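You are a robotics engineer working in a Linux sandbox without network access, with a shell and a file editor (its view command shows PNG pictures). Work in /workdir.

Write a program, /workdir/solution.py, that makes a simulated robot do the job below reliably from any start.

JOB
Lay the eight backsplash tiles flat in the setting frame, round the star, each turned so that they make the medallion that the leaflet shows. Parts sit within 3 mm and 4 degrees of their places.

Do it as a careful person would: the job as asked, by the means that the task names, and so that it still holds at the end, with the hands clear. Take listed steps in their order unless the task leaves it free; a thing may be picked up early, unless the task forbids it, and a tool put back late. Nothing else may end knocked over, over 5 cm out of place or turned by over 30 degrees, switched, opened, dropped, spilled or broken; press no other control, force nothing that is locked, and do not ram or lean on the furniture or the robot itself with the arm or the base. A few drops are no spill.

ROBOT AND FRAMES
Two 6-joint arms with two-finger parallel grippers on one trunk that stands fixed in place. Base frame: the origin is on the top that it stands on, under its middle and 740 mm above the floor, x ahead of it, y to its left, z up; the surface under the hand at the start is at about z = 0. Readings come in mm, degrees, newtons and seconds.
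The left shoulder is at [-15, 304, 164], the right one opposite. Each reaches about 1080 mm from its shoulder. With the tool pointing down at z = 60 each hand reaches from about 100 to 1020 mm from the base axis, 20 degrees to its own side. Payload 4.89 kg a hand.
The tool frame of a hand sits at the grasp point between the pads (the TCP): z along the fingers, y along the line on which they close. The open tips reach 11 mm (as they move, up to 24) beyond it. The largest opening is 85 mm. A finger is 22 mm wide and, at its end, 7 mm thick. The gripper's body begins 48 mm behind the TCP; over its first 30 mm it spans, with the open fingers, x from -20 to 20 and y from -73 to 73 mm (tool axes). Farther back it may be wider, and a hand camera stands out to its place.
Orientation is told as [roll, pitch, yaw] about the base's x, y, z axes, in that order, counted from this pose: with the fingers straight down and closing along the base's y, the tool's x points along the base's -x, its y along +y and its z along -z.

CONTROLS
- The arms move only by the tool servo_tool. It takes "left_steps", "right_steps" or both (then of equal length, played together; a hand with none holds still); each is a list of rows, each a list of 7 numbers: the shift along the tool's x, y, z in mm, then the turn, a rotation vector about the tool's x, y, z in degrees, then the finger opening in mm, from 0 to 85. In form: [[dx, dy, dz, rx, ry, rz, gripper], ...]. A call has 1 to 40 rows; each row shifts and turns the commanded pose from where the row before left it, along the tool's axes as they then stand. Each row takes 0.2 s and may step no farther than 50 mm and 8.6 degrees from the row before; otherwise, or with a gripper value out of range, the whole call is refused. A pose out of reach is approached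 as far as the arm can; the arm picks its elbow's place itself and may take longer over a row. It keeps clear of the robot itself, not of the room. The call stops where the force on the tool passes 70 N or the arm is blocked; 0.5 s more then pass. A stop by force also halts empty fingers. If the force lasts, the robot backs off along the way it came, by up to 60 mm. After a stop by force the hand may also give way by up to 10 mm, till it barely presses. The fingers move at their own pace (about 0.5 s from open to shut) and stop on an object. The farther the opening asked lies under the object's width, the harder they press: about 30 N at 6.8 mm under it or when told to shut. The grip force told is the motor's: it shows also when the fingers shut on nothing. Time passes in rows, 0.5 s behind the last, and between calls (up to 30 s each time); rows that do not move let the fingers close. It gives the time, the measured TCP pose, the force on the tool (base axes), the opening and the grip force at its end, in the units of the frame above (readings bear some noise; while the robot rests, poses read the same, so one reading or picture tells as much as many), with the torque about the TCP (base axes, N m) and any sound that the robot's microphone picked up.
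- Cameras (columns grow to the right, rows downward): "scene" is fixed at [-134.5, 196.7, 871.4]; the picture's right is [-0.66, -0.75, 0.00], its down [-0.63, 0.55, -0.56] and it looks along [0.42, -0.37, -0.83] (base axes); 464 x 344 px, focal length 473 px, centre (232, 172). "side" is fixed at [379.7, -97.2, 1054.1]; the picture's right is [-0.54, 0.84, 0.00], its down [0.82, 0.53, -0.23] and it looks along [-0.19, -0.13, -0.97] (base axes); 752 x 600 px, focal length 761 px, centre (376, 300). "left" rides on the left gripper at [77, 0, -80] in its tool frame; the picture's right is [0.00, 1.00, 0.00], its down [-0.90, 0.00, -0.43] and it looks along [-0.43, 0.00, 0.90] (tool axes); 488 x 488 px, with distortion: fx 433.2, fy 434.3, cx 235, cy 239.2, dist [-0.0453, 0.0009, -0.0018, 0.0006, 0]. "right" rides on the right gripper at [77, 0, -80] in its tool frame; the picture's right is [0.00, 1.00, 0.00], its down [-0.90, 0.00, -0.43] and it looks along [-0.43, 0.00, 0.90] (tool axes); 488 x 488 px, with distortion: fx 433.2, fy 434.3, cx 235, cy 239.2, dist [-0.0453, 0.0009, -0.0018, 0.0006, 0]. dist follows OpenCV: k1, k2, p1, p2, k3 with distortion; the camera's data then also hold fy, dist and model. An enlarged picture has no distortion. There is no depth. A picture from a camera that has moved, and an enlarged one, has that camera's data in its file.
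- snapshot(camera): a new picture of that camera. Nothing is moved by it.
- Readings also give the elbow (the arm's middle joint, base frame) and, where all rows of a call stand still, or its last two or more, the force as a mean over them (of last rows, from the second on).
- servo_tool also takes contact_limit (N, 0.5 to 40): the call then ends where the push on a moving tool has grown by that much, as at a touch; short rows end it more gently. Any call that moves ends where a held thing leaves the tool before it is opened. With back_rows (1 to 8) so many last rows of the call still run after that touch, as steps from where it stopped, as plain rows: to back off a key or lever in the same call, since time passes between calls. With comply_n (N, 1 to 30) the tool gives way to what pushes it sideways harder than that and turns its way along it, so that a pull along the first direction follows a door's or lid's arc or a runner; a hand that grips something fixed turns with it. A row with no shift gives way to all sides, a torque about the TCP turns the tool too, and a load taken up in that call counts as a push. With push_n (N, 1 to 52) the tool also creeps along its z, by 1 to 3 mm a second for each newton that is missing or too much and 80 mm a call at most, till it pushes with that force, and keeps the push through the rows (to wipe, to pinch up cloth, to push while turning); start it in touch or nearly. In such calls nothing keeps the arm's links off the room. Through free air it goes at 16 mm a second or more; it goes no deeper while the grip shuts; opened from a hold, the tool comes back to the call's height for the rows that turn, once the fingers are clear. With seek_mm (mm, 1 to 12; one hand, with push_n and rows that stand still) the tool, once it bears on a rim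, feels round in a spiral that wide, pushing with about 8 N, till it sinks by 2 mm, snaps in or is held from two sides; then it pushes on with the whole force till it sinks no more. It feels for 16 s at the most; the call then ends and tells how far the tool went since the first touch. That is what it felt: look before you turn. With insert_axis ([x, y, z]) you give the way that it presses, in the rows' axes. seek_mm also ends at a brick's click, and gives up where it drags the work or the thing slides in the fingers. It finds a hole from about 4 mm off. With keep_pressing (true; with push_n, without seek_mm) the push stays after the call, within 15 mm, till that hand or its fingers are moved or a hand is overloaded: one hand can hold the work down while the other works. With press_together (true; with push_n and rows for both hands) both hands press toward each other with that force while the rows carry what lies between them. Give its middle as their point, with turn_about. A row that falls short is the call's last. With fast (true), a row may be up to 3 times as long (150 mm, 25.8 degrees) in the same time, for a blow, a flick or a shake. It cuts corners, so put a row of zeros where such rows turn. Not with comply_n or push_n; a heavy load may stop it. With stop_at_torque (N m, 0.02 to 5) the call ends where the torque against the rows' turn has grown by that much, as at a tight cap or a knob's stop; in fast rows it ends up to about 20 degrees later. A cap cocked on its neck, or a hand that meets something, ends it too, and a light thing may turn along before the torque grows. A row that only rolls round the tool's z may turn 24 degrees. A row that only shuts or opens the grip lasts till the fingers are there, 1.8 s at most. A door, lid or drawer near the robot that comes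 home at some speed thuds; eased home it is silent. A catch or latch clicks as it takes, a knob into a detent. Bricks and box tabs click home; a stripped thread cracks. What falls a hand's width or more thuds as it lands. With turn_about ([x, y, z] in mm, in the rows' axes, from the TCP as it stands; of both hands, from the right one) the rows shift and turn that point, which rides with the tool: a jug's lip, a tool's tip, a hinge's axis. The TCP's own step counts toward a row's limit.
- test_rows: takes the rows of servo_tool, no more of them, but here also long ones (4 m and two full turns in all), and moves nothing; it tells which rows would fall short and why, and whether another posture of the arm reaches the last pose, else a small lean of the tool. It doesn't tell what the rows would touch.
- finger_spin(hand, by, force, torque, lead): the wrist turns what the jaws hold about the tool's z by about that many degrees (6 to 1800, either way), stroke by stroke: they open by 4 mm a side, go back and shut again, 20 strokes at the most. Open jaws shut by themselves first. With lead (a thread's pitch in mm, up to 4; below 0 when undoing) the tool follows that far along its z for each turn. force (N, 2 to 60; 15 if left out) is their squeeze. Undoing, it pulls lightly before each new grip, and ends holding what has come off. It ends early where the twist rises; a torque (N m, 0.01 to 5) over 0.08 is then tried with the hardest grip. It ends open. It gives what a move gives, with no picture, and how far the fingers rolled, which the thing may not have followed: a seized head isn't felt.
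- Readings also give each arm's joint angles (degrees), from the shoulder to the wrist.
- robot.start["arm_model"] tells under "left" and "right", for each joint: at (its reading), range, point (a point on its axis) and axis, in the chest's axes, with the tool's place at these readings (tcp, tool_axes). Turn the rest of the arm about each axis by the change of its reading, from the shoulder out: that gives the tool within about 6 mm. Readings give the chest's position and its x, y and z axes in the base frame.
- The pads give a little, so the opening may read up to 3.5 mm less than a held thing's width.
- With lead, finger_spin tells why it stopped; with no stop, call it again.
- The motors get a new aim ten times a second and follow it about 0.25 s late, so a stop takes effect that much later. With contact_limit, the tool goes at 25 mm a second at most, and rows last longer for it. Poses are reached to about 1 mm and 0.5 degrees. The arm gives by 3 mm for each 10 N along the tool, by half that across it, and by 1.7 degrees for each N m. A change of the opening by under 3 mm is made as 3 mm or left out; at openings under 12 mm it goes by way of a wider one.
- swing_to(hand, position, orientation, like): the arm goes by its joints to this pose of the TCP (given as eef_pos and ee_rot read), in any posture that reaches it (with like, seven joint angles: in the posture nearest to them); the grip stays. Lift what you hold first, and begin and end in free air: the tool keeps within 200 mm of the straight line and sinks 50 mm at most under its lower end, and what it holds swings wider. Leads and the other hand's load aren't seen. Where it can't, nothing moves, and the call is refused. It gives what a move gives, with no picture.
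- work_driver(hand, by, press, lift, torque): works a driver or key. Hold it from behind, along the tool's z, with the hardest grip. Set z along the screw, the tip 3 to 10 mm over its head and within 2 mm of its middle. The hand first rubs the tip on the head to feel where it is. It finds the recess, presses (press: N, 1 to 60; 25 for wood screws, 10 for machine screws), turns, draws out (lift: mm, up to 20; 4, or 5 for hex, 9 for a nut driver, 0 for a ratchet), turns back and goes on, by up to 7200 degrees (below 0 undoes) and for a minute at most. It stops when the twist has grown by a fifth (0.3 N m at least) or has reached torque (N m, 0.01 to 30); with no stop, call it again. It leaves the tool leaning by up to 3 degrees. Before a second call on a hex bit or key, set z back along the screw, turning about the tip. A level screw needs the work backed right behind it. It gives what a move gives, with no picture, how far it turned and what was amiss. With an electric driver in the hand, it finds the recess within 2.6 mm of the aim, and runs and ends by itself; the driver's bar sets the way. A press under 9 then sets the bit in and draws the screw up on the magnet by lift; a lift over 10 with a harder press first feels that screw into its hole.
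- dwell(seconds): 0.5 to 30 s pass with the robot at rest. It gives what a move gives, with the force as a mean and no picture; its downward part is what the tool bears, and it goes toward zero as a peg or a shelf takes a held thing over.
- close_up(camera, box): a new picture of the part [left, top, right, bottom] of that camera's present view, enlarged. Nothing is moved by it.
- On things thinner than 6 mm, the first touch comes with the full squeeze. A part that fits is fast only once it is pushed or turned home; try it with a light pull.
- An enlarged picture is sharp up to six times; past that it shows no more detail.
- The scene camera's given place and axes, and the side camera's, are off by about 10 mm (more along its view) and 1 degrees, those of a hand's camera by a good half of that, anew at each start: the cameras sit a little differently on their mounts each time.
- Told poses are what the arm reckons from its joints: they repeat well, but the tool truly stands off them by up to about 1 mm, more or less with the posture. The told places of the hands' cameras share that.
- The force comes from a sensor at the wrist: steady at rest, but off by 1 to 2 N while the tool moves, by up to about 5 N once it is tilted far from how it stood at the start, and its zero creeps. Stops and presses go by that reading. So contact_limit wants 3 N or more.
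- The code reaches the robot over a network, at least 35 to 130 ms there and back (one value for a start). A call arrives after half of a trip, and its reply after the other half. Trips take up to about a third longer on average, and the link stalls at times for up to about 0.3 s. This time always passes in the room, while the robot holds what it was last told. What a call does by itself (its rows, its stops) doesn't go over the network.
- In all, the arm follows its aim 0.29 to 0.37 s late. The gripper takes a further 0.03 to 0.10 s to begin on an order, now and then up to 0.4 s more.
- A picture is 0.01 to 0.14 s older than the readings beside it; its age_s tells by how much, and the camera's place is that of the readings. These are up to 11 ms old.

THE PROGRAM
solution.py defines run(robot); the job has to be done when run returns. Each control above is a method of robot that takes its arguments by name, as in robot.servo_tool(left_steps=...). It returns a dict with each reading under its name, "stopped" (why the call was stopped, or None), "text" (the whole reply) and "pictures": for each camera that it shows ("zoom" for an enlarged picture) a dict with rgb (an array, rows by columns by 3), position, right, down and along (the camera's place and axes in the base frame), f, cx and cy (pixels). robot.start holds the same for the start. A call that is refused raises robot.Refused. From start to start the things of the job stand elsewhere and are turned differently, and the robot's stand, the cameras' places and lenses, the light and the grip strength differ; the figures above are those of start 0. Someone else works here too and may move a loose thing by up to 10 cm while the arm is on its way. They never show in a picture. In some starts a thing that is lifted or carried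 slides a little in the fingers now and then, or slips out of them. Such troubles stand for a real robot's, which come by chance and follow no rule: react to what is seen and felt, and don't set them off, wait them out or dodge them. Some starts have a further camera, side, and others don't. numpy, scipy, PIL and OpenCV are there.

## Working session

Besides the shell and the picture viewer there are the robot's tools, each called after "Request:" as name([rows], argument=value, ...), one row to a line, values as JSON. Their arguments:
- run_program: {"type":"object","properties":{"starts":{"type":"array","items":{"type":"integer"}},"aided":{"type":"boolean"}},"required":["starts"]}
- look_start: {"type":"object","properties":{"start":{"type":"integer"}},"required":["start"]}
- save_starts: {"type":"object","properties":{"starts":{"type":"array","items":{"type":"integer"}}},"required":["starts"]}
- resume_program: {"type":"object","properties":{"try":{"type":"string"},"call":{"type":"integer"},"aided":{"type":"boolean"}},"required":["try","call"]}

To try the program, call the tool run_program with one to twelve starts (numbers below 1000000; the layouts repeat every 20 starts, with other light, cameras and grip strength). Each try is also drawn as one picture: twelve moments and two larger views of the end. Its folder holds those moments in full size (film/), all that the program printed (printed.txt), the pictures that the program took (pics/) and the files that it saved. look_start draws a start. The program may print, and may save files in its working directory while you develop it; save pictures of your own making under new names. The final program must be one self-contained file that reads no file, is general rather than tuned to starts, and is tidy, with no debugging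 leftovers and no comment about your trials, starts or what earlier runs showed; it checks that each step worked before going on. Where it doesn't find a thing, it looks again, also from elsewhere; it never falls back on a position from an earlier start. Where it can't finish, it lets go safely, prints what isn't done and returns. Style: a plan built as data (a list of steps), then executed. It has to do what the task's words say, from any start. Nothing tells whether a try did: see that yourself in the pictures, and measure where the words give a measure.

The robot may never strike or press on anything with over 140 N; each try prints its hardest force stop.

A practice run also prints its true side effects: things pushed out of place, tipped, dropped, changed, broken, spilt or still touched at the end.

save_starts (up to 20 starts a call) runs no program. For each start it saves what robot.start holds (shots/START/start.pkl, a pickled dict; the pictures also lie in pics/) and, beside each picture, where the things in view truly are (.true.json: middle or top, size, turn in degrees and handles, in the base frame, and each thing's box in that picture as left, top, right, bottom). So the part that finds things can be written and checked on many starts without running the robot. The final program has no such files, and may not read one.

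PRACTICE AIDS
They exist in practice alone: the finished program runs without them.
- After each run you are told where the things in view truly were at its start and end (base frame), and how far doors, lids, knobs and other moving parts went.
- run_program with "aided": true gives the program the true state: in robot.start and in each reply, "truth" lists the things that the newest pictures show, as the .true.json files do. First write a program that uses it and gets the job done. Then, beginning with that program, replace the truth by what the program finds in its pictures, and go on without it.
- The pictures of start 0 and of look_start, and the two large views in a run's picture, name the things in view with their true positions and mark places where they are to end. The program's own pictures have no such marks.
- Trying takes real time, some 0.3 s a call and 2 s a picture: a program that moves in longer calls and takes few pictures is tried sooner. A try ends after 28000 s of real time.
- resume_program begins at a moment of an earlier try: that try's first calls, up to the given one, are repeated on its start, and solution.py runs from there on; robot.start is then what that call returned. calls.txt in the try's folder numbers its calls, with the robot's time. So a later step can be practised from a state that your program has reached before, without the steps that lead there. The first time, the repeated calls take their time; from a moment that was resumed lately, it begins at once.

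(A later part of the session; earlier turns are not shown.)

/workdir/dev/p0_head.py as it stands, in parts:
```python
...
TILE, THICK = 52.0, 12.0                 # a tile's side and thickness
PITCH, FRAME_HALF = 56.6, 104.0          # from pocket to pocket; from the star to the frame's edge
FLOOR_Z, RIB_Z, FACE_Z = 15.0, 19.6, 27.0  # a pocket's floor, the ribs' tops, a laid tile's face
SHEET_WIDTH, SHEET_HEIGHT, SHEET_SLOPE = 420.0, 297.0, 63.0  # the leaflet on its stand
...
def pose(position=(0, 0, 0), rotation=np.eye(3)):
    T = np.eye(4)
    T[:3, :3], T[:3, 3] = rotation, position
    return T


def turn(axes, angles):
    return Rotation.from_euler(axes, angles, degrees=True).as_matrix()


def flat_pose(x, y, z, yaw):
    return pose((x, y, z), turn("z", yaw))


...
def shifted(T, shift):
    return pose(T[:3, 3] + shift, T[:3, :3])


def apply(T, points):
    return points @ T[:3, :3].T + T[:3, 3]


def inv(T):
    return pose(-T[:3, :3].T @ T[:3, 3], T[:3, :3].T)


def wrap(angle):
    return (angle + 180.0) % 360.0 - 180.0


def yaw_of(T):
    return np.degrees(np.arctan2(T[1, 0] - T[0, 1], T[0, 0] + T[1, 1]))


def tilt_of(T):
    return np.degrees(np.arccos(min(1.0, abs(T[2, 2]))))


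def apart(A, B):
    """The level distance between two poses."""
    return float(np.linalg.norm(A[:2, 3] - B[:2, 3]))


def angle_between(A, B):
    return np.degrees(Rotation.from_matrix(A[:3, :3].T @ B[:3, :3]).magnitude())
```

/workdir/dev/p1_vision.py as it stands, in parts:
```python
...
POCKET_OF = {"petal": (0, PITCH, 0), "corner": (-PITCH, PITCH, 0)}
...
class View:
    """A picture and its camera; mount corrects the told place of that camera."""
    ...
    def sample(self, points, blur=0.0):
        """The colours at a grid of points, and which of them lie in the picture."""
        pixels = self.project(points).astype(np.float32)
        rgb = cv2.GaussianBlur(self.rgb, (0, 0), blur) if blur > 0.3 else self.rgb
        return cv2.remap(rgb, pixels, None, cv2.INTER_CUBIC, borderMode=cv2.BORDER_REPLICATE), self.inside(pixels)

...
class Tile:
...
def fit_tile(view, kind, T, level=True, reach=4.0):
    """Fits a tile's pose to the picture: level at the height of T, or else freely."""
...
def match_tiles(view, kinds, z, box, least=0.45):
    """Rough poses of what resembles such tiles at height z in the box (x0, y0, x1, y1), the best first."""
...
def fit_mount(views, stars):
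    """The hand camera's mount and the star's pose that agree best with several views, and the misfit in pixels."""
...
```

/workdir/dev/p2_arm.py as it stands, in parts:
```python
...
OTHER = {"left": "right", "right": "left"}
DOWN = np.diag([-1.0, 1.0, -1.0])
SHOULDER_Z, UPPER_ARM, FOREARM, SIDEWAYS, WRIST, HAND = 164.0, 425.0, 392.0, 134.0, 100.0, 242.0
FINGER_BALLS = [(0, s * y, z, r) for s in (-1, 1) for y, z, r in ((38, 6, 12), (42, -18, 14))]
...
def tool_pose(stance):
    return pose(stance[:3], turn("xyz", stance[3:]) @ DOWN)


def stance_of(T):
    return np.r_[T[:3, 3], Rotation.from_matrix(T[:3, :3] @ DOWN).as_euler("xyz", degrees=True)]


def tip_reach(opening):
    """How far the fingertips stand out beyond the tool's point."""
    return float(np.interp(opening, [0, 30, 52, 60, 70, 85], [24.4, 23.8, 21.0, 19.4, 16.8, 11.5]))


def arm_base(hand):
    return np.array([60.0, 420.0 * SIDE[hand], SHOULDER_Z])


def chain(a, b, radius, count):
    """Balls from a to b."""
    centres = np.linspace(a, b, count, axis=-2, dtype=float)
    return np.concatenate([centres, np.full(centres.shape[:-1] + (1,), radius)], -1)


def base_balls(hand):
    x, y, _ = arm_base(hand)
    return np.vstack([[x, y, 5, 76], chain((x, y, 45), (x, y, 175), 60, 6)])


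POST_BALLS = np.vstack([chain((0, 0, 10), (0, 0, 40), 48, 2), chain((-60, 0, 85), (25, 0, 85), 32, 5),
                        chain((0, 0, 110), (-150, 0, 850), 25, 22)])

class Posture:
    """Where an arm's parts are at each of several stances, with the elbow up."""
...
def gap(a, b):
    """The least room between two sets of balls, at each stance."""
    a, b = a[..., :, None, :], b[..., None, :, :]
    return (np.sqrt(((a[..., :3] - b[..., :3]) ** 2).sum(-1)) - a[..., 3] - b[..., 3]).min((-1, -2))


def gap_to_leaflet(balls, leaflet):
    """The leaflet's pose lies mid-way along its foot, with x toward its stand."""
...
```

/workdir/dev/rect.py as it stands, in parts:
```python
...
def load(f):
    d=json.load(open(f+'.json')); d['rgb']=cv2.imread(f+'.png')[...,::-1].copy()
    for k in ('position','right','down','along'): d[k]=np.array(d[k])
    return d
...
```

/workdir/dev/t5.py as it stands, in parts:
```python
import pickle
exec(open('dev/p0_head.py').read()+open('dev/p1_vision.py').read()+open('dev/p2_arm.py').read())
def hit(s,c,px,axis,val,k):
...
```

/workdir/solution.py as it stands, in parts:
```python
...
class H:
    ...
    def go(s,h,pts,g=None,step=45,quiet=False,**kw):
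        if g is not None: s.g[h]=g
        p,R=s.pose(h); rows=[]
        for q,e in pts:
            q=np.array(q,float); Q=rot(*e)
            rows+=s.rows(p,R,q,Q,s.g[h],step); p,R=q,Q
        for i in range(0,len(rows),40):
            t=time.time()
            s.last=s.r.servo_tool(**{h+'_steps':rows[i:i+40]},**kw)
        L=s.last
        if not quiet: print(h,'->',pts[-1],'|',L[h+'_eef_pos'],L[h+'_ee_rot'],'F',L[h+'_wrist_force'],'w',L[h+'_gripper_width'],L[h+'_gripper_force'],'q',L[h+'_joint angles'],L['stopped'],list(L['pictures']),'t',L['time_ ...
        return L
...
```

```bash
cd /workdir; python3 - <<'EOF'
s=open('dev/p2_arm.py').read()
s=s.replace("chain((0, 0, 110), (-150, 0, 850), 25, 22)","chain((0, 0, 110), (-172, 0, 840), 19, 30)").replace("chain((-60, 0, 85), (25, 0, 85), 32, 5)","chain((-90, 0, 95), (30, 0, 95), 32, 6)")
s+='''
def round_base(hand, outward, reach, z, pitch=0.0):
    """The stance with the arm swung outward by that angle and the tool that far ahead of the shoulder."""
    side = SIDE[hand]
    x, y, _ = arm_base(hand) + turn("z", side * outward) @ [reach, -side * SIDEWAYS, 0]
    return np.array([x, y, z, 0, pitch, side * outward])


def unwound(hand, stance):
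    """The same stance, with its yaw counted as the wrist has to turn."""
    azimuth = Posture(hand, stance).azimuth[0]
    return np.r_[stance[:5], azimuth + wrap(stance[5] - azimuth)]


def path_through(stances, step):
    """Stances at most one row apart, on straight lines through the given ones; the first is left out."""
    legs = []
    for a, b in zip(stances, stances[1:]):
        count = int(max(np.linalg.norm((b - a)[:3]) / step, np.abs((b - a)[3:]).sum() / 8.0)) + 1
        legs.append(np.linspace(a, b, count + 1)[1:])
    return np.concatenate(legs)


HIGH_Z = 380.0  # a tool this high passes over the leaflet
SWING = {hand: [round_base(hand, a, 400, HIGH_Z) for a in range(0, 150, 15)] + [round_base(hand, 150, 460, HIGH_Z)]
         for hand in SIDE}
PARKED_BALLS = {hand: np.vstack([Posture(hand, SWING[hand][-1]).balls[0], base_balls(hand)]) for hand in SIDE}


# ---------------------------------------------------------------- moving

class Trouble(Exception):
    """Something didn't go as meant."""


class Arms:
    """One hand works at a time, while the other arm is swung back out of its way."""

    def __init__(self, robot):
        self.robot, self.reading = robot, robot.start
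        self.hand = "right"
        self.opening = dict.fromkeys(SIDE, 85.0)
        self.leaflet = None

    @property
    def stance(self):
        return unwound(self.hand, np.r_[self.reading[f"{self.hand}_eef_pos"], self.reading[f"{self.hand}_ee_rot"]])

    @property
    def tool(self):
        return tool_pose(self.stance)

    @property
    def width(self):
        return self.reading[f"{self.hand}_gripper_width"]

    def rows(self, path):
        poses = [self.tool] + [tool_pose(stance) for stance in path]
        steps = (inv(a) @ b for a, b in zip(poses, poses[1:]))
        return [[*map(float, T[:3, 3]), *map(float, Rotation.from_matrix(T[:3, :3]).as_rotvec(degrees=True)),
                 float(self.opening[self.hand])] for T in steps]

    def play(self, path, **options):
        """Runs along the path and tells why it stopped short, if it did."""
        rows = self.rows(path)
        for first in range(0, len(rows), 40):
            self.reading = self.robot.servo_tool(**{f"{self.hand}_steps": rows[first:first + 40]}, **options)
            if self.reading["stopped"]:
                return self.reading["stopped"]
        return None

    def follow(self, path):
        stopped = self.play([*path, path[-1]])
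        if stopped or np.linalg.norm(self.stance[:3] - path[-1][:3]) > 6:
            raise Trouble(stopped or "the hand fell short")

    def line_to(self, T, step):
        return path_through([self.stance, unwound(self.hand, stance_of(T))], step)

    def rise(self, height, step=15):
        self.follow(self.line_to(shifted(self.tool, (0, 0, height)), step))

    def feel_to(self, T, step=3):
        """Goes toward T until it touches something, and tells whether it did."""
        return bool(self.play(self.line_to(T, step), contact_limit=4))

    def set_fingers(self, opening):
        self.opening[self.hand] = opening
        self.play([self.stance])

    def swing(self, stances):
        self.follow(path_through([self.stance, *stances], 45))

    def make_room(self):
        """From wherever the hands start: both go up, the left arm swings back and the right stands ready."""
        for self.hand in SIDE:
            self.rise(max(0.0, HIGH_Z - self.stance[2]), 40)
        self.hand = "left"
        self.swing([stance for stance in SWING["left"] if stance[5] >= Posture("left", self.stance).azimuth[0]])
        self.hand = "right"
        self.swing([stance for stance in SWING["right"][::-1]
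                    if stance[5] >= min(0.0, Posture("right", self.stance).azimuth[0])])

    def use(self, hand):
        if hand != self.hand:
            self.go(SWING[self.hand][0])
            self.swing(SWING[self.hand][1:])
            self.hand = hand
            self.swing(SWING[hand][-2::-1])

    def room(self, hand, stances):
        """By how much the arm keeps more than its due distance from everything, at each stance."""
        p = Posture(hand, stances)
        spare = [gap(p.hand, p.upper_arm) - 45, gap(p.hand, base_balls(hand)) - 30, gap(p.balls, POST_BALLS) - 6,
                 gap(p.balls, PARKED_BALLS[OTHER[hand]]) - 22, np.where(p.in_reach, np.inf, -np.inf),
                 (p.hand[..., 2] - p.hand[..., 3])[:, len(FINGER_BALLS):].min(1) - FACE_Z]
        if self.leaflet is not None:
            spare.append(gap_to_leaflet(p.balls, self.leaflet) - 12)
        return np.min(spare, axis=0)

    def route(self, start, goal, vias, step=40, cost=len):
        """The cheapest clear path between two stances by way of up to two of the vias, or None."""
        start, goal = unwound(self.hand, start), unwound(self.hand, goal)
        least = min(0.0, *(self.room(self.hand, [start, goal]) - 1))
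        z = max(start[2], goal[2])
        vias = [via for via in vias if self.room(self.hand, [np.r_[via, z, end[3:]] for end in (start, goal)]).max() > 0]
        paths = []
        for stops in itertools.chain(*(itertools.permutations(vias, count) for count in range(3))):
            for turned in range(len(stops) + 1):
                middle = [np.r_[via, z, (goal if i >= turned else start)[3:]] for i, via in enumerate(stops)]
                paths.append(path_through([start, *middle, goal], step))
        return next((path for path in sorted(paths, key=cost)[:300] if self.room(self.hand, path).min() >= least), None)

    def way_to(self, goal):
        direct = self.route(self.stance, goal, [])
        return direct if direct is not None else self.route(self.stance, goal, HUBS)

    def passes(self, *paths):
        """Whether the robot itself finds these paths, one after the other, within reach."""
        stride = sum(map(len, paths)) // (40 - len(paths)) + 1
        rows = self.rows([stance for path in paths for stance in path[::-stride][::-1]])
        return "every row is in reach" in self.robot.test_rows(**{f"{self.hand}_steps": rows})["text"]

    def try_go(self, goal):
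        path = self.way_to(goal) if self.room(self.hand, goal)[0] >= 0 else None
        if path is None or not self.passes(path):
            return False
        self.follow(path)
        return True

    def go(self, goal):
        if not self.try_go(goal):
            raise Trouble("no clear way for the hand")

'''
s=s.replace('HIGH_Z = 380.0  # a tool this high passes over the leaflet\n','HIGH_Z = 380.0  # a tool this high passes over the leaflet\nHUBS = list(itertools.product((190, 270, 350), range(-500, 300, 130)))\n')
open('dev/p2_arm.py','w').write(s)

s=open('dev/p1_vision.py').read()
s+='''
def find_tiles(view, z, box, kinds=tuple(POCKET_OF)):
    """The tiles that show in the box with their faces at about height z."""
    tiles = []
    for match in match_tiles(view, kinds, z, box):
        if all(apart(match.pose, tile.pose) > 25 for tile in tiles):
            tile = fit_tile(view, match.kind, match.pose)
            if 0.3 < tile.support < 0.75:
                tile = max(tile, fit_tile(view, tile.kind, tile.pose, level=False), key=lambda t: t.support)
            if tile.support > 0.6 and abs(tile.pose[2, 3] - z) < 30 and tilt_of(tile.pose) < 35:
                tiles.append(tile)
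    return tiles


def find_leaflet(views):
    """The leaflet's pose, from where its white foot meets the table; None if it doesn't show."""
    xs, ys = np.arange(300, 700, 3.0), np.arange(-720, 520, 3.0)
    grid = np.stack([*np.meshgrid(xs, ys), np.zeros((len(ys), len(xs)))], -1)
    votes = np.zeros(grid.shape[:2], np.float32)
    for view in views:
        colours, seen = view.sample(grid, blur=1.0)
        paleness = np.clip((colours[..., 2] / (colours[..., 0] + 1) - 0.7) * 10, -1, 1)
        votes += paleness * seen * (colours.max(-1) > 70)
    votes = np.clip(votes, -1, 1)
    best, half = (0.55, None), SHEET_WIDTH / 2
    cells = np.stack(np.meshgrid(np.arange(-55, 56) * 3.0, np.arange(-88, 89) * 3.0), -1)
    for yaw in np.arange(-35.0, 35.1, 1.0):
        depth, side = np.moveaxis(cells @ turn("z", yaw)[:2, :2], -1, 0)
        foot, table, beside = (depth > 0) & (depth < 9), (depth < 0) & (depth > -12), np.abs(side) - half
        parts = [(foot & (beside < 0), 0.3), (table & (beside < 0), -0.3),
                 (foot & (beside < 0) & (beside > -35), 0.2), (foot & (beside > 0) & (beside < 35), -0.2)]
        stencil = sum(mask * weight / mask.sum() for mask, weight in parts).astype(np.float32)
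        scores = cv2.filter2D(votes, -1, stencil, borderType=cv2.BORDER_CONSTANT)
        if scores.max() > best[0]:
            best = scores.max(), flat_pose(*grid[np.unravel_index(scores.argmax(), scores.shape)], yaw)
    log("leaflet", best[0], show(best[1]))  # DEV
    return best[1]

'''
open('dev/p1_vision.py','w').write(s)
s=open('dev/p0_head.py').read()
s+='''
def log(*a): print("  ", *[np.round(x, 2) if isinstance(x, (float, np.floating, np.ndarray)) else x for x in a])  # DEV
def show(T): return "None" if T is None else "(%.1f %.1f %.1f yaw %.1f tilt %.1f)" % (*T[:3, 3], yaw_of(T), tilt_of(T))  # DEV

'''
open('dev/p0_head.py','w').write(s)
EOF
cat > dev/p3_job.py <<'EOF'

# ---------------------------------------------------------------- the job

TABLE_BOX = (-20, -640, 640, 440)
CAMERA_IN_TOOL, CAMERA_PITCH = np.array([77.0, 0, -80]), 25.4
LOOK_RISE = 45.0     # the hand looks at a tile from this far above its grip
SQUEEZE = 44.0       # the opening asked for while a tile is held
LEANS = (0, 15, -15, 25, -25, 35, 45)


def looking_at(point, distance, yaw, slant=0.0):
    """The stance whose camera sees the point from that far, slanted by that angle off the plumb line."""
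    R = turn("xyz", (0, CAMERA_PITCH + slant, yaw)) @ DOWN
    camera = np.asarray(point) + turn("yz", (slant, yaw)) @ [0, 0, distance]
    return stance_of(pose(camera - R @ CAMERA_IN_TOOL, R))


def grip_pose(quarter, lean, depth, slide):
    """The tool's pose on a tile's face, with the fingers' lowest edge that far down its sides."""
    R = turn("y", lean) @ DOWN
    tip = np.array([slide - 6 * np.sign(lean), 0, 11 * abs(np.sin(np.radians(lean))) - depth])
    return flat_pose(0, 0, 0, 90 * quarter) @ pose(tip - tip_reach(TILE) * R[:, 2], R)


@dataclass(eq=False)
class Move:
    """One way to take a tile and put it down again: in a pocket, or else on the table."""
    hand: str
    tile: Tile
    grip: np.ndarray
    opening: float
    cost: float
    goal: np.ndarray = None
    pocket: tuple = None


class Job:
    def __init__(self, robot):
        self.robot, self.arms = robot, Arms(robot)
        self.mounts, self.stars = {}, {}   # for each hand: its camera's mount, and the star as it measures it
        self.loose, self.laid = [], set()

    # ------------------------------------------------------------ what is where

    def star(self, hand=None):
        return self.stars.get(hand or self.arms.hand, next(iter(self.stars.values())))

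    def pocket_pose(self, pocket, hand=None):
        kind, quarter = pocket
        return self.star(hand) @ flat_pose(0, 0, 0, 90 * quarter) @ pose(POCKET_OF[kind])

    def open_pockets(self, kind):
        return [(kind, quarter) for quarter in range(4) if (kind, quarter) not in self.laid]

    def off_frame(self, points):
        """How far points lie outside the frame's edge."""
        return np.abs(apply(inv(self.star()), points)[..., :2]).max(-1) - FRAME_HALF

    def heights(self, points, but=None):
        """The height of whatever lies at the points, leaving out one tile."""
        outside = self.off_frame(points)
        top = np.select([outside < 1.5 * PITCH + 3 - FRAME_HALF, outside < 1], [RIB_Z, FLOOR_Z], 0.0)
        faces = [self.star(), *map(self.pocket_pose, self.laid), *(t.pose for t in self.loose if t is not but)]
        for face in faces:
            level = face[2, 3] - (points[:, :2] - face[:2, 3]) @ face[:2, 2] / face[2, 2]
            local = apply(inv(face), np.column_stack([points[:, :2], level]))
            top = np.where(np.abs(local[:, :2]).max(1) < TILE / 2 + 1, np.maximum(top, level), top)
        return top

    def carry_z(self, but):
        """The height of a carried tile's face: low, but clear of everything on the table."""
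        tops = [t.pose[2, 3] + 37 * np.sin(np.radians(tilt_of(t.pose))) for t in self.loose if t is not but]
        return max([FACE_Z] + tops) + THICK + 6

    def seated(self, tile, pocket):
        target = self.pocket_pose(pocket)
        return (tile.kind == pocket[0] and apart(tile.pose, target) < 2.0 and angle_between(tile.pose, target) < 3.0
                and abs(tile.pose[2, 3] - FACE_Z) < 1.5)

    def note(self, tile):
        """Puts a tile on the map, in place of what was thought to lie there."""
        self.loose = [t for t in self.loose if apart(t.pose, tile.pose) > (40 if t.kind == tile.kind else 12)] + [tile]

    def forget(self, tile):
        self.loose = [t for t in self.loose if t is not tile]

    # ------------------------------------------------------------ looking

    def view(self):
        hand = self.arms.hand
        return View(self.robot.snapshot(camera=hand)["pictures"][hand], self.mounts.get(hand, np.eye(4)))

    def scan(self, view):
        """Notes the loose tiles that a picture shows, on the table and on the frame."""
        x, y, _ = self.star()[:3, 3]
        on_frame = find_tiles(view, RIB_Z + THICK, (x - 140, y - 140, x + 140, y + 140))
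        on_table = find_tiles(view, THICK, TABLE_BOX)
        tiles = [t for t in on_frame if self.off_frame(t.pose[:3, 3]) < 10]
        tiles += [t for t in on_table if self.off_frame(t.pose[:3, 3]) > 0 and all(apart(t.pose, u.pose) > 30 for u in tiles)]
        for tile in tiles:
            foot = np.r_[tile.pose[:2, 3], 0, 0][None]
            if (gap_to_leaflet(foot, self.arms.leaflet) > 10
                    and all(apart(tile.pose, self.pocket_pose(p)) > 8 for p in self.laid)):
                self.note(tile)
                log("seen", tile.kind, show(tile.pose), tile.support)  # DEV

    def measure(self, view, tile):
        """The tile's exact pose from close by, or None if the picture doesn't show it there."""
        x, y, z = tile.pose[:3, 3]
        found = fit_tile(view, tile.kind, tile.pose, level=False)
        if found.support < 0.75:
            matches = [m for dz in (0, -10, 10) for m in match_tiles(view, [tile.kind], z + dz, (x - 25, y - 25, x + 25, y + 25))[:1]]
            found = max([found] + [fit_tile(view, m.kind, m.pose, level=False) for m in matches], key=lambda t: t.support)
        log("measure", tile.kind, show(found.pose), found.support)  # DEV
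        if found.support < 0.55:
            return None
        if abs(found.pose[2, 3] - THICK) < 3 and tilt_of(found.pose) < 5:
            return fit_tile(view, tile.kind, flat_pose(*found.pose[:2, 3], THICK, yaw_of(found.pose)))
        return found

    def views_of(self, point, distance, slants=(0,)):
        """Pictures of a point from whichever sides the hand can get to, the nearest first."""
        now = self.arms.stance[5]
        for slant, offset in itertools.product(slants, (0, 70, -70, 140, -140)):
            if self.arms.try_go(looking_at(point, distance, now + offset, slant)):
                yield self.view()

    def survey(self):
        """Finds the leaflet and the frame from above, then the tiles."""
        self.arms.make_room()
        views, stars = [], []
        for x, y, slant in [(x, y, slant) for x, slant in ((300, 0), (380, -12), (220, 12)) for y in (-430, -130, 170)]:
            if self.arms.try_go(looking_at((x, y, 0), 500, 0, slant)):
                views.append(self.view())
                stars += find_tiles(views[-1], FACE_Z, TABLE_BOX, ["star"])
            if y > 0:
                self.arms.leaflet = find_leaflet(views)
                if self.arms.leaflet is not None and stars:
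                    break
        else:
            raise Trouble("the frame or the leaflet isn't to be seen")
        self.calibrate(max(stars, key=lambda star: star.support).pose)
        for view in views:
            view.camera = view.told @ self.mounts[self.arms.hand]
        leaflet = find_leaflet(views)
        self.arms.leaflet = self.arms.leaflet if leaflet is None else leaflet
        for view in views:
            self.scan(view)

    def calibrate(self, star):
        """Measures the working hand's camera, and the frame with it, by looking at the star from all round."""
        x, y, _ = star[:3, 3]
        ahead = Posture(self.arms.hand, np.r_[x, y, 70, 0, 0, 0]).azimuth[0]
        views, stars = [], []
        for z, twist, shift in ((170, -30, 30), (70, -135, 0), (70, -45, 0), (70, 45, 0), (70, 135, 0), (170, 60, -30),
                                (120, 0, 0), (120, -90, 0), (120, 90, 0)):
            if len(views) < 6 and self.arms.try_go(np.r_[x, y + shift, z, 0, 0, ahead + twist]):
                view = self.view()
                for match in match_tiles(view, ["star"], FACE_Z, (x - 25, y - 25, x + 25, y + 25))[:1]:
                    yaw = yaw_of(star) + wrap(4 * (yaw_of(match.pose) - yaw_of(star))) / 4
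                    found = fit_tile(view, "star", flat_pose(*match.pose[:3, 3], yaw), level=False)
                    if found.support > 0.55:
                        views.append(view)
                        stars.append(found)
        mount, star, misfit = fit_mount(views, stars) if len(views) >= 4 else (None, None, np.inf)
        if misfit > 1.5:
            raise Trouble("the hand's camera couldn't be measured")
        self.mounts[self.arms.hand], self.stars[self.arms.hand] = mount, star
        log("calibrated", self.arms.hand, len(views), mount[:3, 3], Rotation.from_matrix(mount[:3, :3]).as_rotvec(degrees=True), show(star), misfit)  # DEV

    def use(self, hand):
        self.arms.use(hand)
        if hand not in self.mounts:
            self.calibrate(self.star())

    def missing(self, kind):
        return len(self.open_pockets(kind)) - sum(tile.kind == kind for tile in self.loose)

    def search(self, kind, near=None):
        """Looks for tiles of a kind that aren't on the map: near a place first, then all over with either hand."""
        if near is not None:
            for view in itertools.islice(self.views_of((*near[:2, 3], 0), 330, (0, 15, -15)), 3):
                self.scan(view)
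                if self.missing(kind) <= 0:
                    return
        places = [(170, -330), (230, -500), (420, -400), (280, -130), (120, -60), (170, 240), (380, 200)]
        for hand in (self.arms.hand, OTHER[self.arms.hand]):
            self.use(hand)
            for (x, y), slants in itertools.product(places, [(15, 30, 0)]):
                for view in itertools.islice(self.views_of((x, y, 0), 400, slants), 2):
                    self.scan(view)
                    if self.missing(kind) <= 0:
                        return

    # ------------------------------------------------------------ choosing

    def finger_room(self, tile, grip, opening):
        """Whether the fingers can come down beside a tile."""
        points = np.array([(x, side * y, tip_reach(TILE)) for x in (-12, -6, 0, 6, 12) for side in (-1, 1)
                           for y in np.linspace(TILE / 2 + 1, opening / 2 + 8, 4)])
        points = apply(tile.pose @ grip, points)
        return (points[:, 2] - self.heights(points, but=tile)).min() > 0.5

    def grips(self, hand, tile, leans):
        """The ways in which a hand can take a tile."""
        for lean, quarter in itertools.product(leans, range(4)):
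            lengthwise = tile.kind == "petal" and quarter % 2 == 1  # a grip that leaves the way into the pocket free
            depths = (9.5,) if lean else (6.0 if lengthwise else 4.5, 3.5)
            for depth, slide, opening in itertools.product(depths, (0, 8, -8), (64.0, 58.0)):
                grip = grip_pose(quarter, lean, depth, slide)
                if self.finger_room(tile, grip, opening):
                    room = self.room_at(hand, tile.pose @ grip)
                    if room >= 0:
                        cost = (abs(lean) + abs(slide) + 20 * (depth < 4) + 10 * (opening < 60) + max(0, 12 - room)
                                + 25 * (tile.kind == "petal" and not lengthwise and not lean)
                                + 40 * (hand != self.arms.hand))
                        yield Move(hand, tile, grip, opening, cost)
                    break

    def room_at(self, hand, tool):
        return self.arms.room(hand, [stance_of(shifted(tool, (0, 0, rise))) for rise in (0, LOOK_RISE)]).min()

    def pocket_is_free(self, pocket, but):
        axis = np.linspace(-TILE / 2 - 8, TILE / 2 + 8, 9)
        points = apply(self.pocket_pose(pocket), np.array([(x, y, 0) for x in axis for y in axis]))
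        inner = apply(self.pocket_pose(pocket), np.array([(x, y, 0) for x in axis[1:-1] for y in axis[1:-1]]) * 0.95)
        return self.heights(points, but).max() < FACE_Z + 2 and self.heights(inner, but).max() <= RIB_Z

    def layings(self, tile, but):
        """The ways to take a tile straight to a pocket."""
        pockets = [p for p in self.open_pockets(tile.kind) if self.pocket_is_free(p, but)]
        for hand in SIDE:
            for move, pocket in itertools.product(self.grips(hand, tile, (0,)), pockets):
                goal = self.pocket_pose(pocket, hand)
                room = self.room_at(hand, goal @ move.grip)
                if room >= 0:
                    start, end = (unwound(hand, stance_of(T @ move.grip)) for T in (tile.pose, goal))
                    cost = move.cost + max(0, 12 - room) + apart(tile.pose, goal) / 10 + abs(end[5] - start[5]) / 15
                    yield Move(hand, tile, move.grip, move.opening, cost, goal, pocket)

    def shifts(self, tile):
        """The ways to take a tile to a free spot on the table, from where it can go to a pocket."""
        spots = [flat_pose(x, y, THICK, yaw_of(tile.pose)) for x in range(150, 440, 25) for y in range(-520, 280, 25)]
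        spots = [T for T in spots if self.off_frame(T[:3, 3]) > 50
                 and all(apart(T, t.pose) > 88 for t in self.loose if t is not tile) and apart(T, tile.pose) > 30]
        spots.sort(key=lambda T: apart(T, tile.pose))
        for move in sorted((m for hand in SIDE for m in self.grips(hand, tile, LEANS)), key=lambda m: m.cost):
            goals = (T @ flat_pose(0, 0, 0, yaw) for T in spots for yaw in (0, 45, -45))
            goals = (T for T in goals if self.room_at(move.hand, T @ move.grip) >= 5
                     and any(m.cost < 150 and self.room_at(m.hand, T @ m.grip) > 10
                             for m in self.layings(Tile(tile.kind, T), tile)))
            for goal in itertools.islice(goals, 1):
                yield Move(move.hand, tile, move.grip, move.opening, move.cost, goal)

    def moves(self, kind):
        """The ways to get on with a kind of tile, the best first."""
        tiles = [tile for tile in self.loose if tile.kind == kind]
        in_the_way = [tile for tile in self.loose if self.off_frame(tile.pose[:3, 3]) < 0]
        for group in (in_the_way, tiles):
            yield from sorted((m for t in group if t.kind == kind for m in self.layings(t, t)), key=lambda m: m.cost)
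            for tile in group:
                yield from self.shifts(tile)

    def carry_path(self, start, move):
        """A low path to above the move's goal that keeps beside the frame and the other tiles where it can."""
        def cost(path):
            others = [t.pose[:2, 3] for t in self.loose if t is not move.tile]
            over_tiles = sum((np.linalg.norm(path[:, :2] - place, axis=1) < 55).sum() for place in others)
            return len(path) + 4 * (self.off_frame(path[:, :3]) < 25).sum() + 1.5 * over_tiles

        round_frame = [apply(self.star(), np.array([x, y, 0]) * (FRAME_HALF + 35))[:2]
                       for x, y in itertools.product((-1, -0.4, 0.4, 1), repeat=2) if max(abs(x), abs(y)) == 1]
        above = shifted(move.goal, (0, 0, self.carry_z(move.tile) - move.goal[2, 3])) @ move.grip
        path = self.arms.route(start, stance_of(above), round_frame, 25, cost)
        return path if path is not None else self.arms.route(start, stance_of(above), HUBS, 25, cost)

    def lift_height(self, tile):
        sag = 37 * np.sin(np.radians(tilt_of(tile.pose)))
        return max(self.carry_z(tile) + sag - tile.pose[2, 3], 8.0)

    def approach(self, kind):
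        """Brings a hand over the tile of the best move that the robot can make from end to end."""
        for move in itertools.islice(self.moves(kind), 40):
            self.use(move.hand)
            grasp = move.tile.pose @ move.grip
            lifted = stance_of(shifted(grasp, (0, 0, self.lift_height(move.tile))))
            way = self.arms.way_to(stance_of(shifted(grasp, (0, 0, LOOK_RISE))))
            carry = None if way is None else self.carry_path(lifted, move)
            if carry is not None and self.arms.passes(way, [stance_of(grasp)], [lifted], carry,
                                                      [stance_of(move.goal @ move.grip)]):
                if move.pocket:
                    move.goal = self.pocket_pose(move.pocket)
                log("MOVE", move.hand, move.tile.kind, show(move.tile.pose), "tool", stance_of(grasp), move.opening, "to", move.pocket, show(move.goal), move.cost, "t", self.arms.reading["time_s"])  # DEV
                self.arms.opening[move.hand] = move.opening
                self.arms.follow(way)
                return move
            log("refused", move.hand, stance_of(grasp), way is not None, carry is not None)  # DEV
        raise Trouble(f"no way to take a {kind} tile")

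    # ------------------------------------------------------------ handling

    def confirm(self, move):
        """Measures the move's tile from close by, and tells whether the move still fits it."""
        expected, view = move.tile, self.view()
        self.forget(expected)
        tile = self.measure(view, expected)
        self.scan(view)
        if tile is None:
            self.search(expected.kind, expected.pose)
            return False
        self.note(tile)
        move.tile = tile
        return (np.linalg.norm(tile.pose[:3, 3] - expected.pose[:3, 3]) < 8 and angle_between(tile.pose, expected.pose) < 6
                and self.finger_room(tile, move.grip, move.opening))

    def holding(self):
        return abs(self.arms.width - TILE) < 4.5

    def take(self, move):
        grasp = move.tile.pose @ move.grip
        self.arms.follow(self.arms.line_to(shifted(grasp, (0, 0, 22)), 15))
        if self.arms.feel_to(grasp, 5):
            raise Trouble("the fingers met something beside the tile")
        self.arms.set_fingers(SQUEEZE)
        if not self.holding():
            raise Trouble("the fingers didn't close on the tile")
        self.arms.rise(self.lift_height(move.tile), 10)
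        self.forget(move.tile)

    def regard_held(self, move):
        """Measures how the tile really sits in the fingers, and gives its pose."""
        if not self.holding():
            raise Trouble("the tile slipped out")
        view, expected = self.view(), self.arms.tool @ inv(move.grip)
        tile = self.measure(view, Tile(move.tile.kind, expected))
        if tile is not None:
            face = tile.pose
            if tilt_of(inv(expected) @ face) < 2.5:
                face = expected @ flat_pose(*(inv(expected) @ face)[:3, 3], yaw_of(inv(expected) @ face))
            log("held change", show(inv(expected) @ face), self.arms.width)  # DEV
            move.grip = inv(face) @ self.arms.tool
        return self.arms.tool @ inv(move.grip)

    def carry(self, move):
        self.regard_held(move)
        path = self.carry_path(self.arms.stance, move)
        if path is None:
            raise Trouble("no clear way for the tile")
        self.arms.follow(path)

    def put(self, move):
        """Lowers the tile until it or a finger rests, and lets go if it then lies true."""
        slack = 1.3 if move.pocket else 6.0
        for _ in range(4):
            face = self.regard_held(move)
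            self.arms.follow(self.arms.line_to(shifted(move.goal, (0, 0, max(face[2, 3], FACE_Z + 10) - move.goal[2, 3])) @ move.grip, 10))
            self.arms.feel_to(shifted(move.goal, (0, 0, -2)) @ move.grip)
            face = self.regard_held(move)
            log("down", show(inv(move.goal) @ face), self.arms.reading["stopped"] is not None)  # DEV
            if apart(face, move.goal) < slack and face[2, 3] - move.goal[2, 3] < 8:
                break
            self.arms.rise(10, 5)
        else:
            raise Trouble("the tile wouldn't go down true")
        self.arms.set_fingers(62.0)
        self.arms.rise(40, 10)

    def check(self, kind, goal, pocket):
        """Looks at a tile that was let go, and notes it as laid or as loose."""
        tile = self.measure(self.view(), Tile(kind, goal))
        if tile is None:
            self.search(kind, goal)
        elif pocket and self.seated(tile, pocket):
            self.laid.add(pocket)
        else:
            self.note(tile)
        if tile is not None: log("CHECK", pocket, pocket in self.laid, show(inv(goal) @ tile.pose))  # DEV

    def let_go(self):
        """Sets down whatever the hand still holds, right where it is, and lifts the hand clear."""
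        if self.holding():
            self.arms.feel_to(shifted(self.arms.tool, (0, 0, THICK + 12 - self.arms.stance[2])), 5)
        self.arms.set_fingers(64.0)
        self.arms.play(self.arms.line_to(shifted(self.arms.tool, (0, 0, max(10.0, 90 - self.arms.stance[2]))), 15))

    def lay(self, kind, count):
        """Works until that many tiles of the kind lie in their pockets."""
        for _ in range(12):
            if 4 - len(self.open_pockets(kind)) >= count:
                return
            if not any(tile.kind == kind for tile in self.loose):
                self.search(kind)
            move = self.approach(kind)
            if not self.confirm(move):
                continue
            try:
                self.take(move)
                self.carry(move)
                self.put(move)
                self.check(move.tile.kind, move.goal, move.pocket)
            except Trouble as trouble:
                print(f"{trouble}; looking again")
                log("at", self.arms.stance, self.arms.width, "t", self.arms.reading["time_s"])  # DEV
                self.forget(move.tile)
                self.let_go()
                self.search(move.tile.kind, self.arms.tool)
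        raise Trouble(f"{kind} tile {count} couldn't be laid")

    def withdraw(self):
        self.arms.opening[self.arms.hand] = 85.0
        self.arms.go(SWING[self.arms.hand][0])


def run(robot):
    job = Job(robot)
    plan = [(job.survey,)]
    plan += [(job.lay, kind, count) for kind in ("petal", "corner") for count in range(1, 5)]
    plan += [(job.withdraw,)]
    try:
        for step, *arguments in plan:
            step(*arguments)
        print("All eight tiles lie in their pockets.")
    except (Trouble, robot.Refused) as trouble:
        job.let_go()
        print(f"Not finished: {trouble}.")
EOF
cat > dev/build.sh <<'EOF'
#!/bin/bash
cd /workdir; cat dev/p0_head.py dev/p1_vision.py dev/p2_arm.py dev/p3_job.py > dev/full.py
if [ "$1" = final ]; then grep -v '# DEV$' dev/full.py | python3 -c "
import sys,re; print(re.sub(r'\n{4,}','\n\n\n',sys.stdin.read()),end='')" > solution.py; else cp dev/full.py solution.py; fi
python3 -c "import ast;ast.parse(open('solution.py').read())"
EOF
chmod +x dev/build.sh; dev/build.sh
cat > dev/t6.py <<'EOF'
import pickle,json,time,types
exec(open('dev/full.py').read())
TR=json.load(open('dev/truth.json'))
FR={}
for s in range(20):
    d=pickle.load(open(f'shots/{s}/start.pkl','rb')); best=None
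    for c in ('side','scene'):
        v=View(d['pictures'][c]); m=match_tiles(v,['star'],27,(150,-300,420,50))
        if m and (best is None or m[0].support>best.support): best=m[0]; best.pose=fit_tile(v,'star',m[0].pose).pose; bv=v
    # correct the camera's offset by the known tiles
    off=[]
    for k,x,y,w in TR[str(s)]:
        if k!='l':
            m=match_tiles(bv,['petal' if k=='p' else 'corner'],12,(x-35,y-35,x+35,y+35),.6)
            if m: off.append(np.array([x,y])-m[0].pose[:2,3])
    FR[s]=[*(best.pose[:2,3]+np.median(off,0)).round(),round((yaw_of(best.pose)+45)%90-45)]
print(FR and {k:[float(x) for x in v] for k,v in FR.items()}); json.dump(FR,open('dev/frames.json','w'))
EOF
python3 dev/t6.py
```

```text
{0: [295.0, -151.0, 0.0], 1: [295.0, -149.0, 0.0], 2: [295.0, -50.0, 0.0], 3: [296.0, -151.0, 0.0], 4: [294.0, -150.0, 1.0], 5: [295.0, -51.0, 0.0], 6: [295.0, -50.0, 0.0], 7: [245.0, -100.0, 0.0], 8: [295.0, -51.0, 0.0], 9: [294.0, -150.0, 0.0], 10: [297.0, -151.0, -1.0], 11: [297.0, -150.0, 0.0], 12: [294.0, -49.0, 1.0], 13: [297.0, -51.0, 0.0], 14: [295.0, -150.0, 0.0], 15: [296.0, -151.0, 0.0], 16: [295.0, -50.0, 1.0], 17: [296.0, -150.0, 0.0], 18: [294.0, -150.0, 0.0], 19: [295.0, -100.0, 0.0]}
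```

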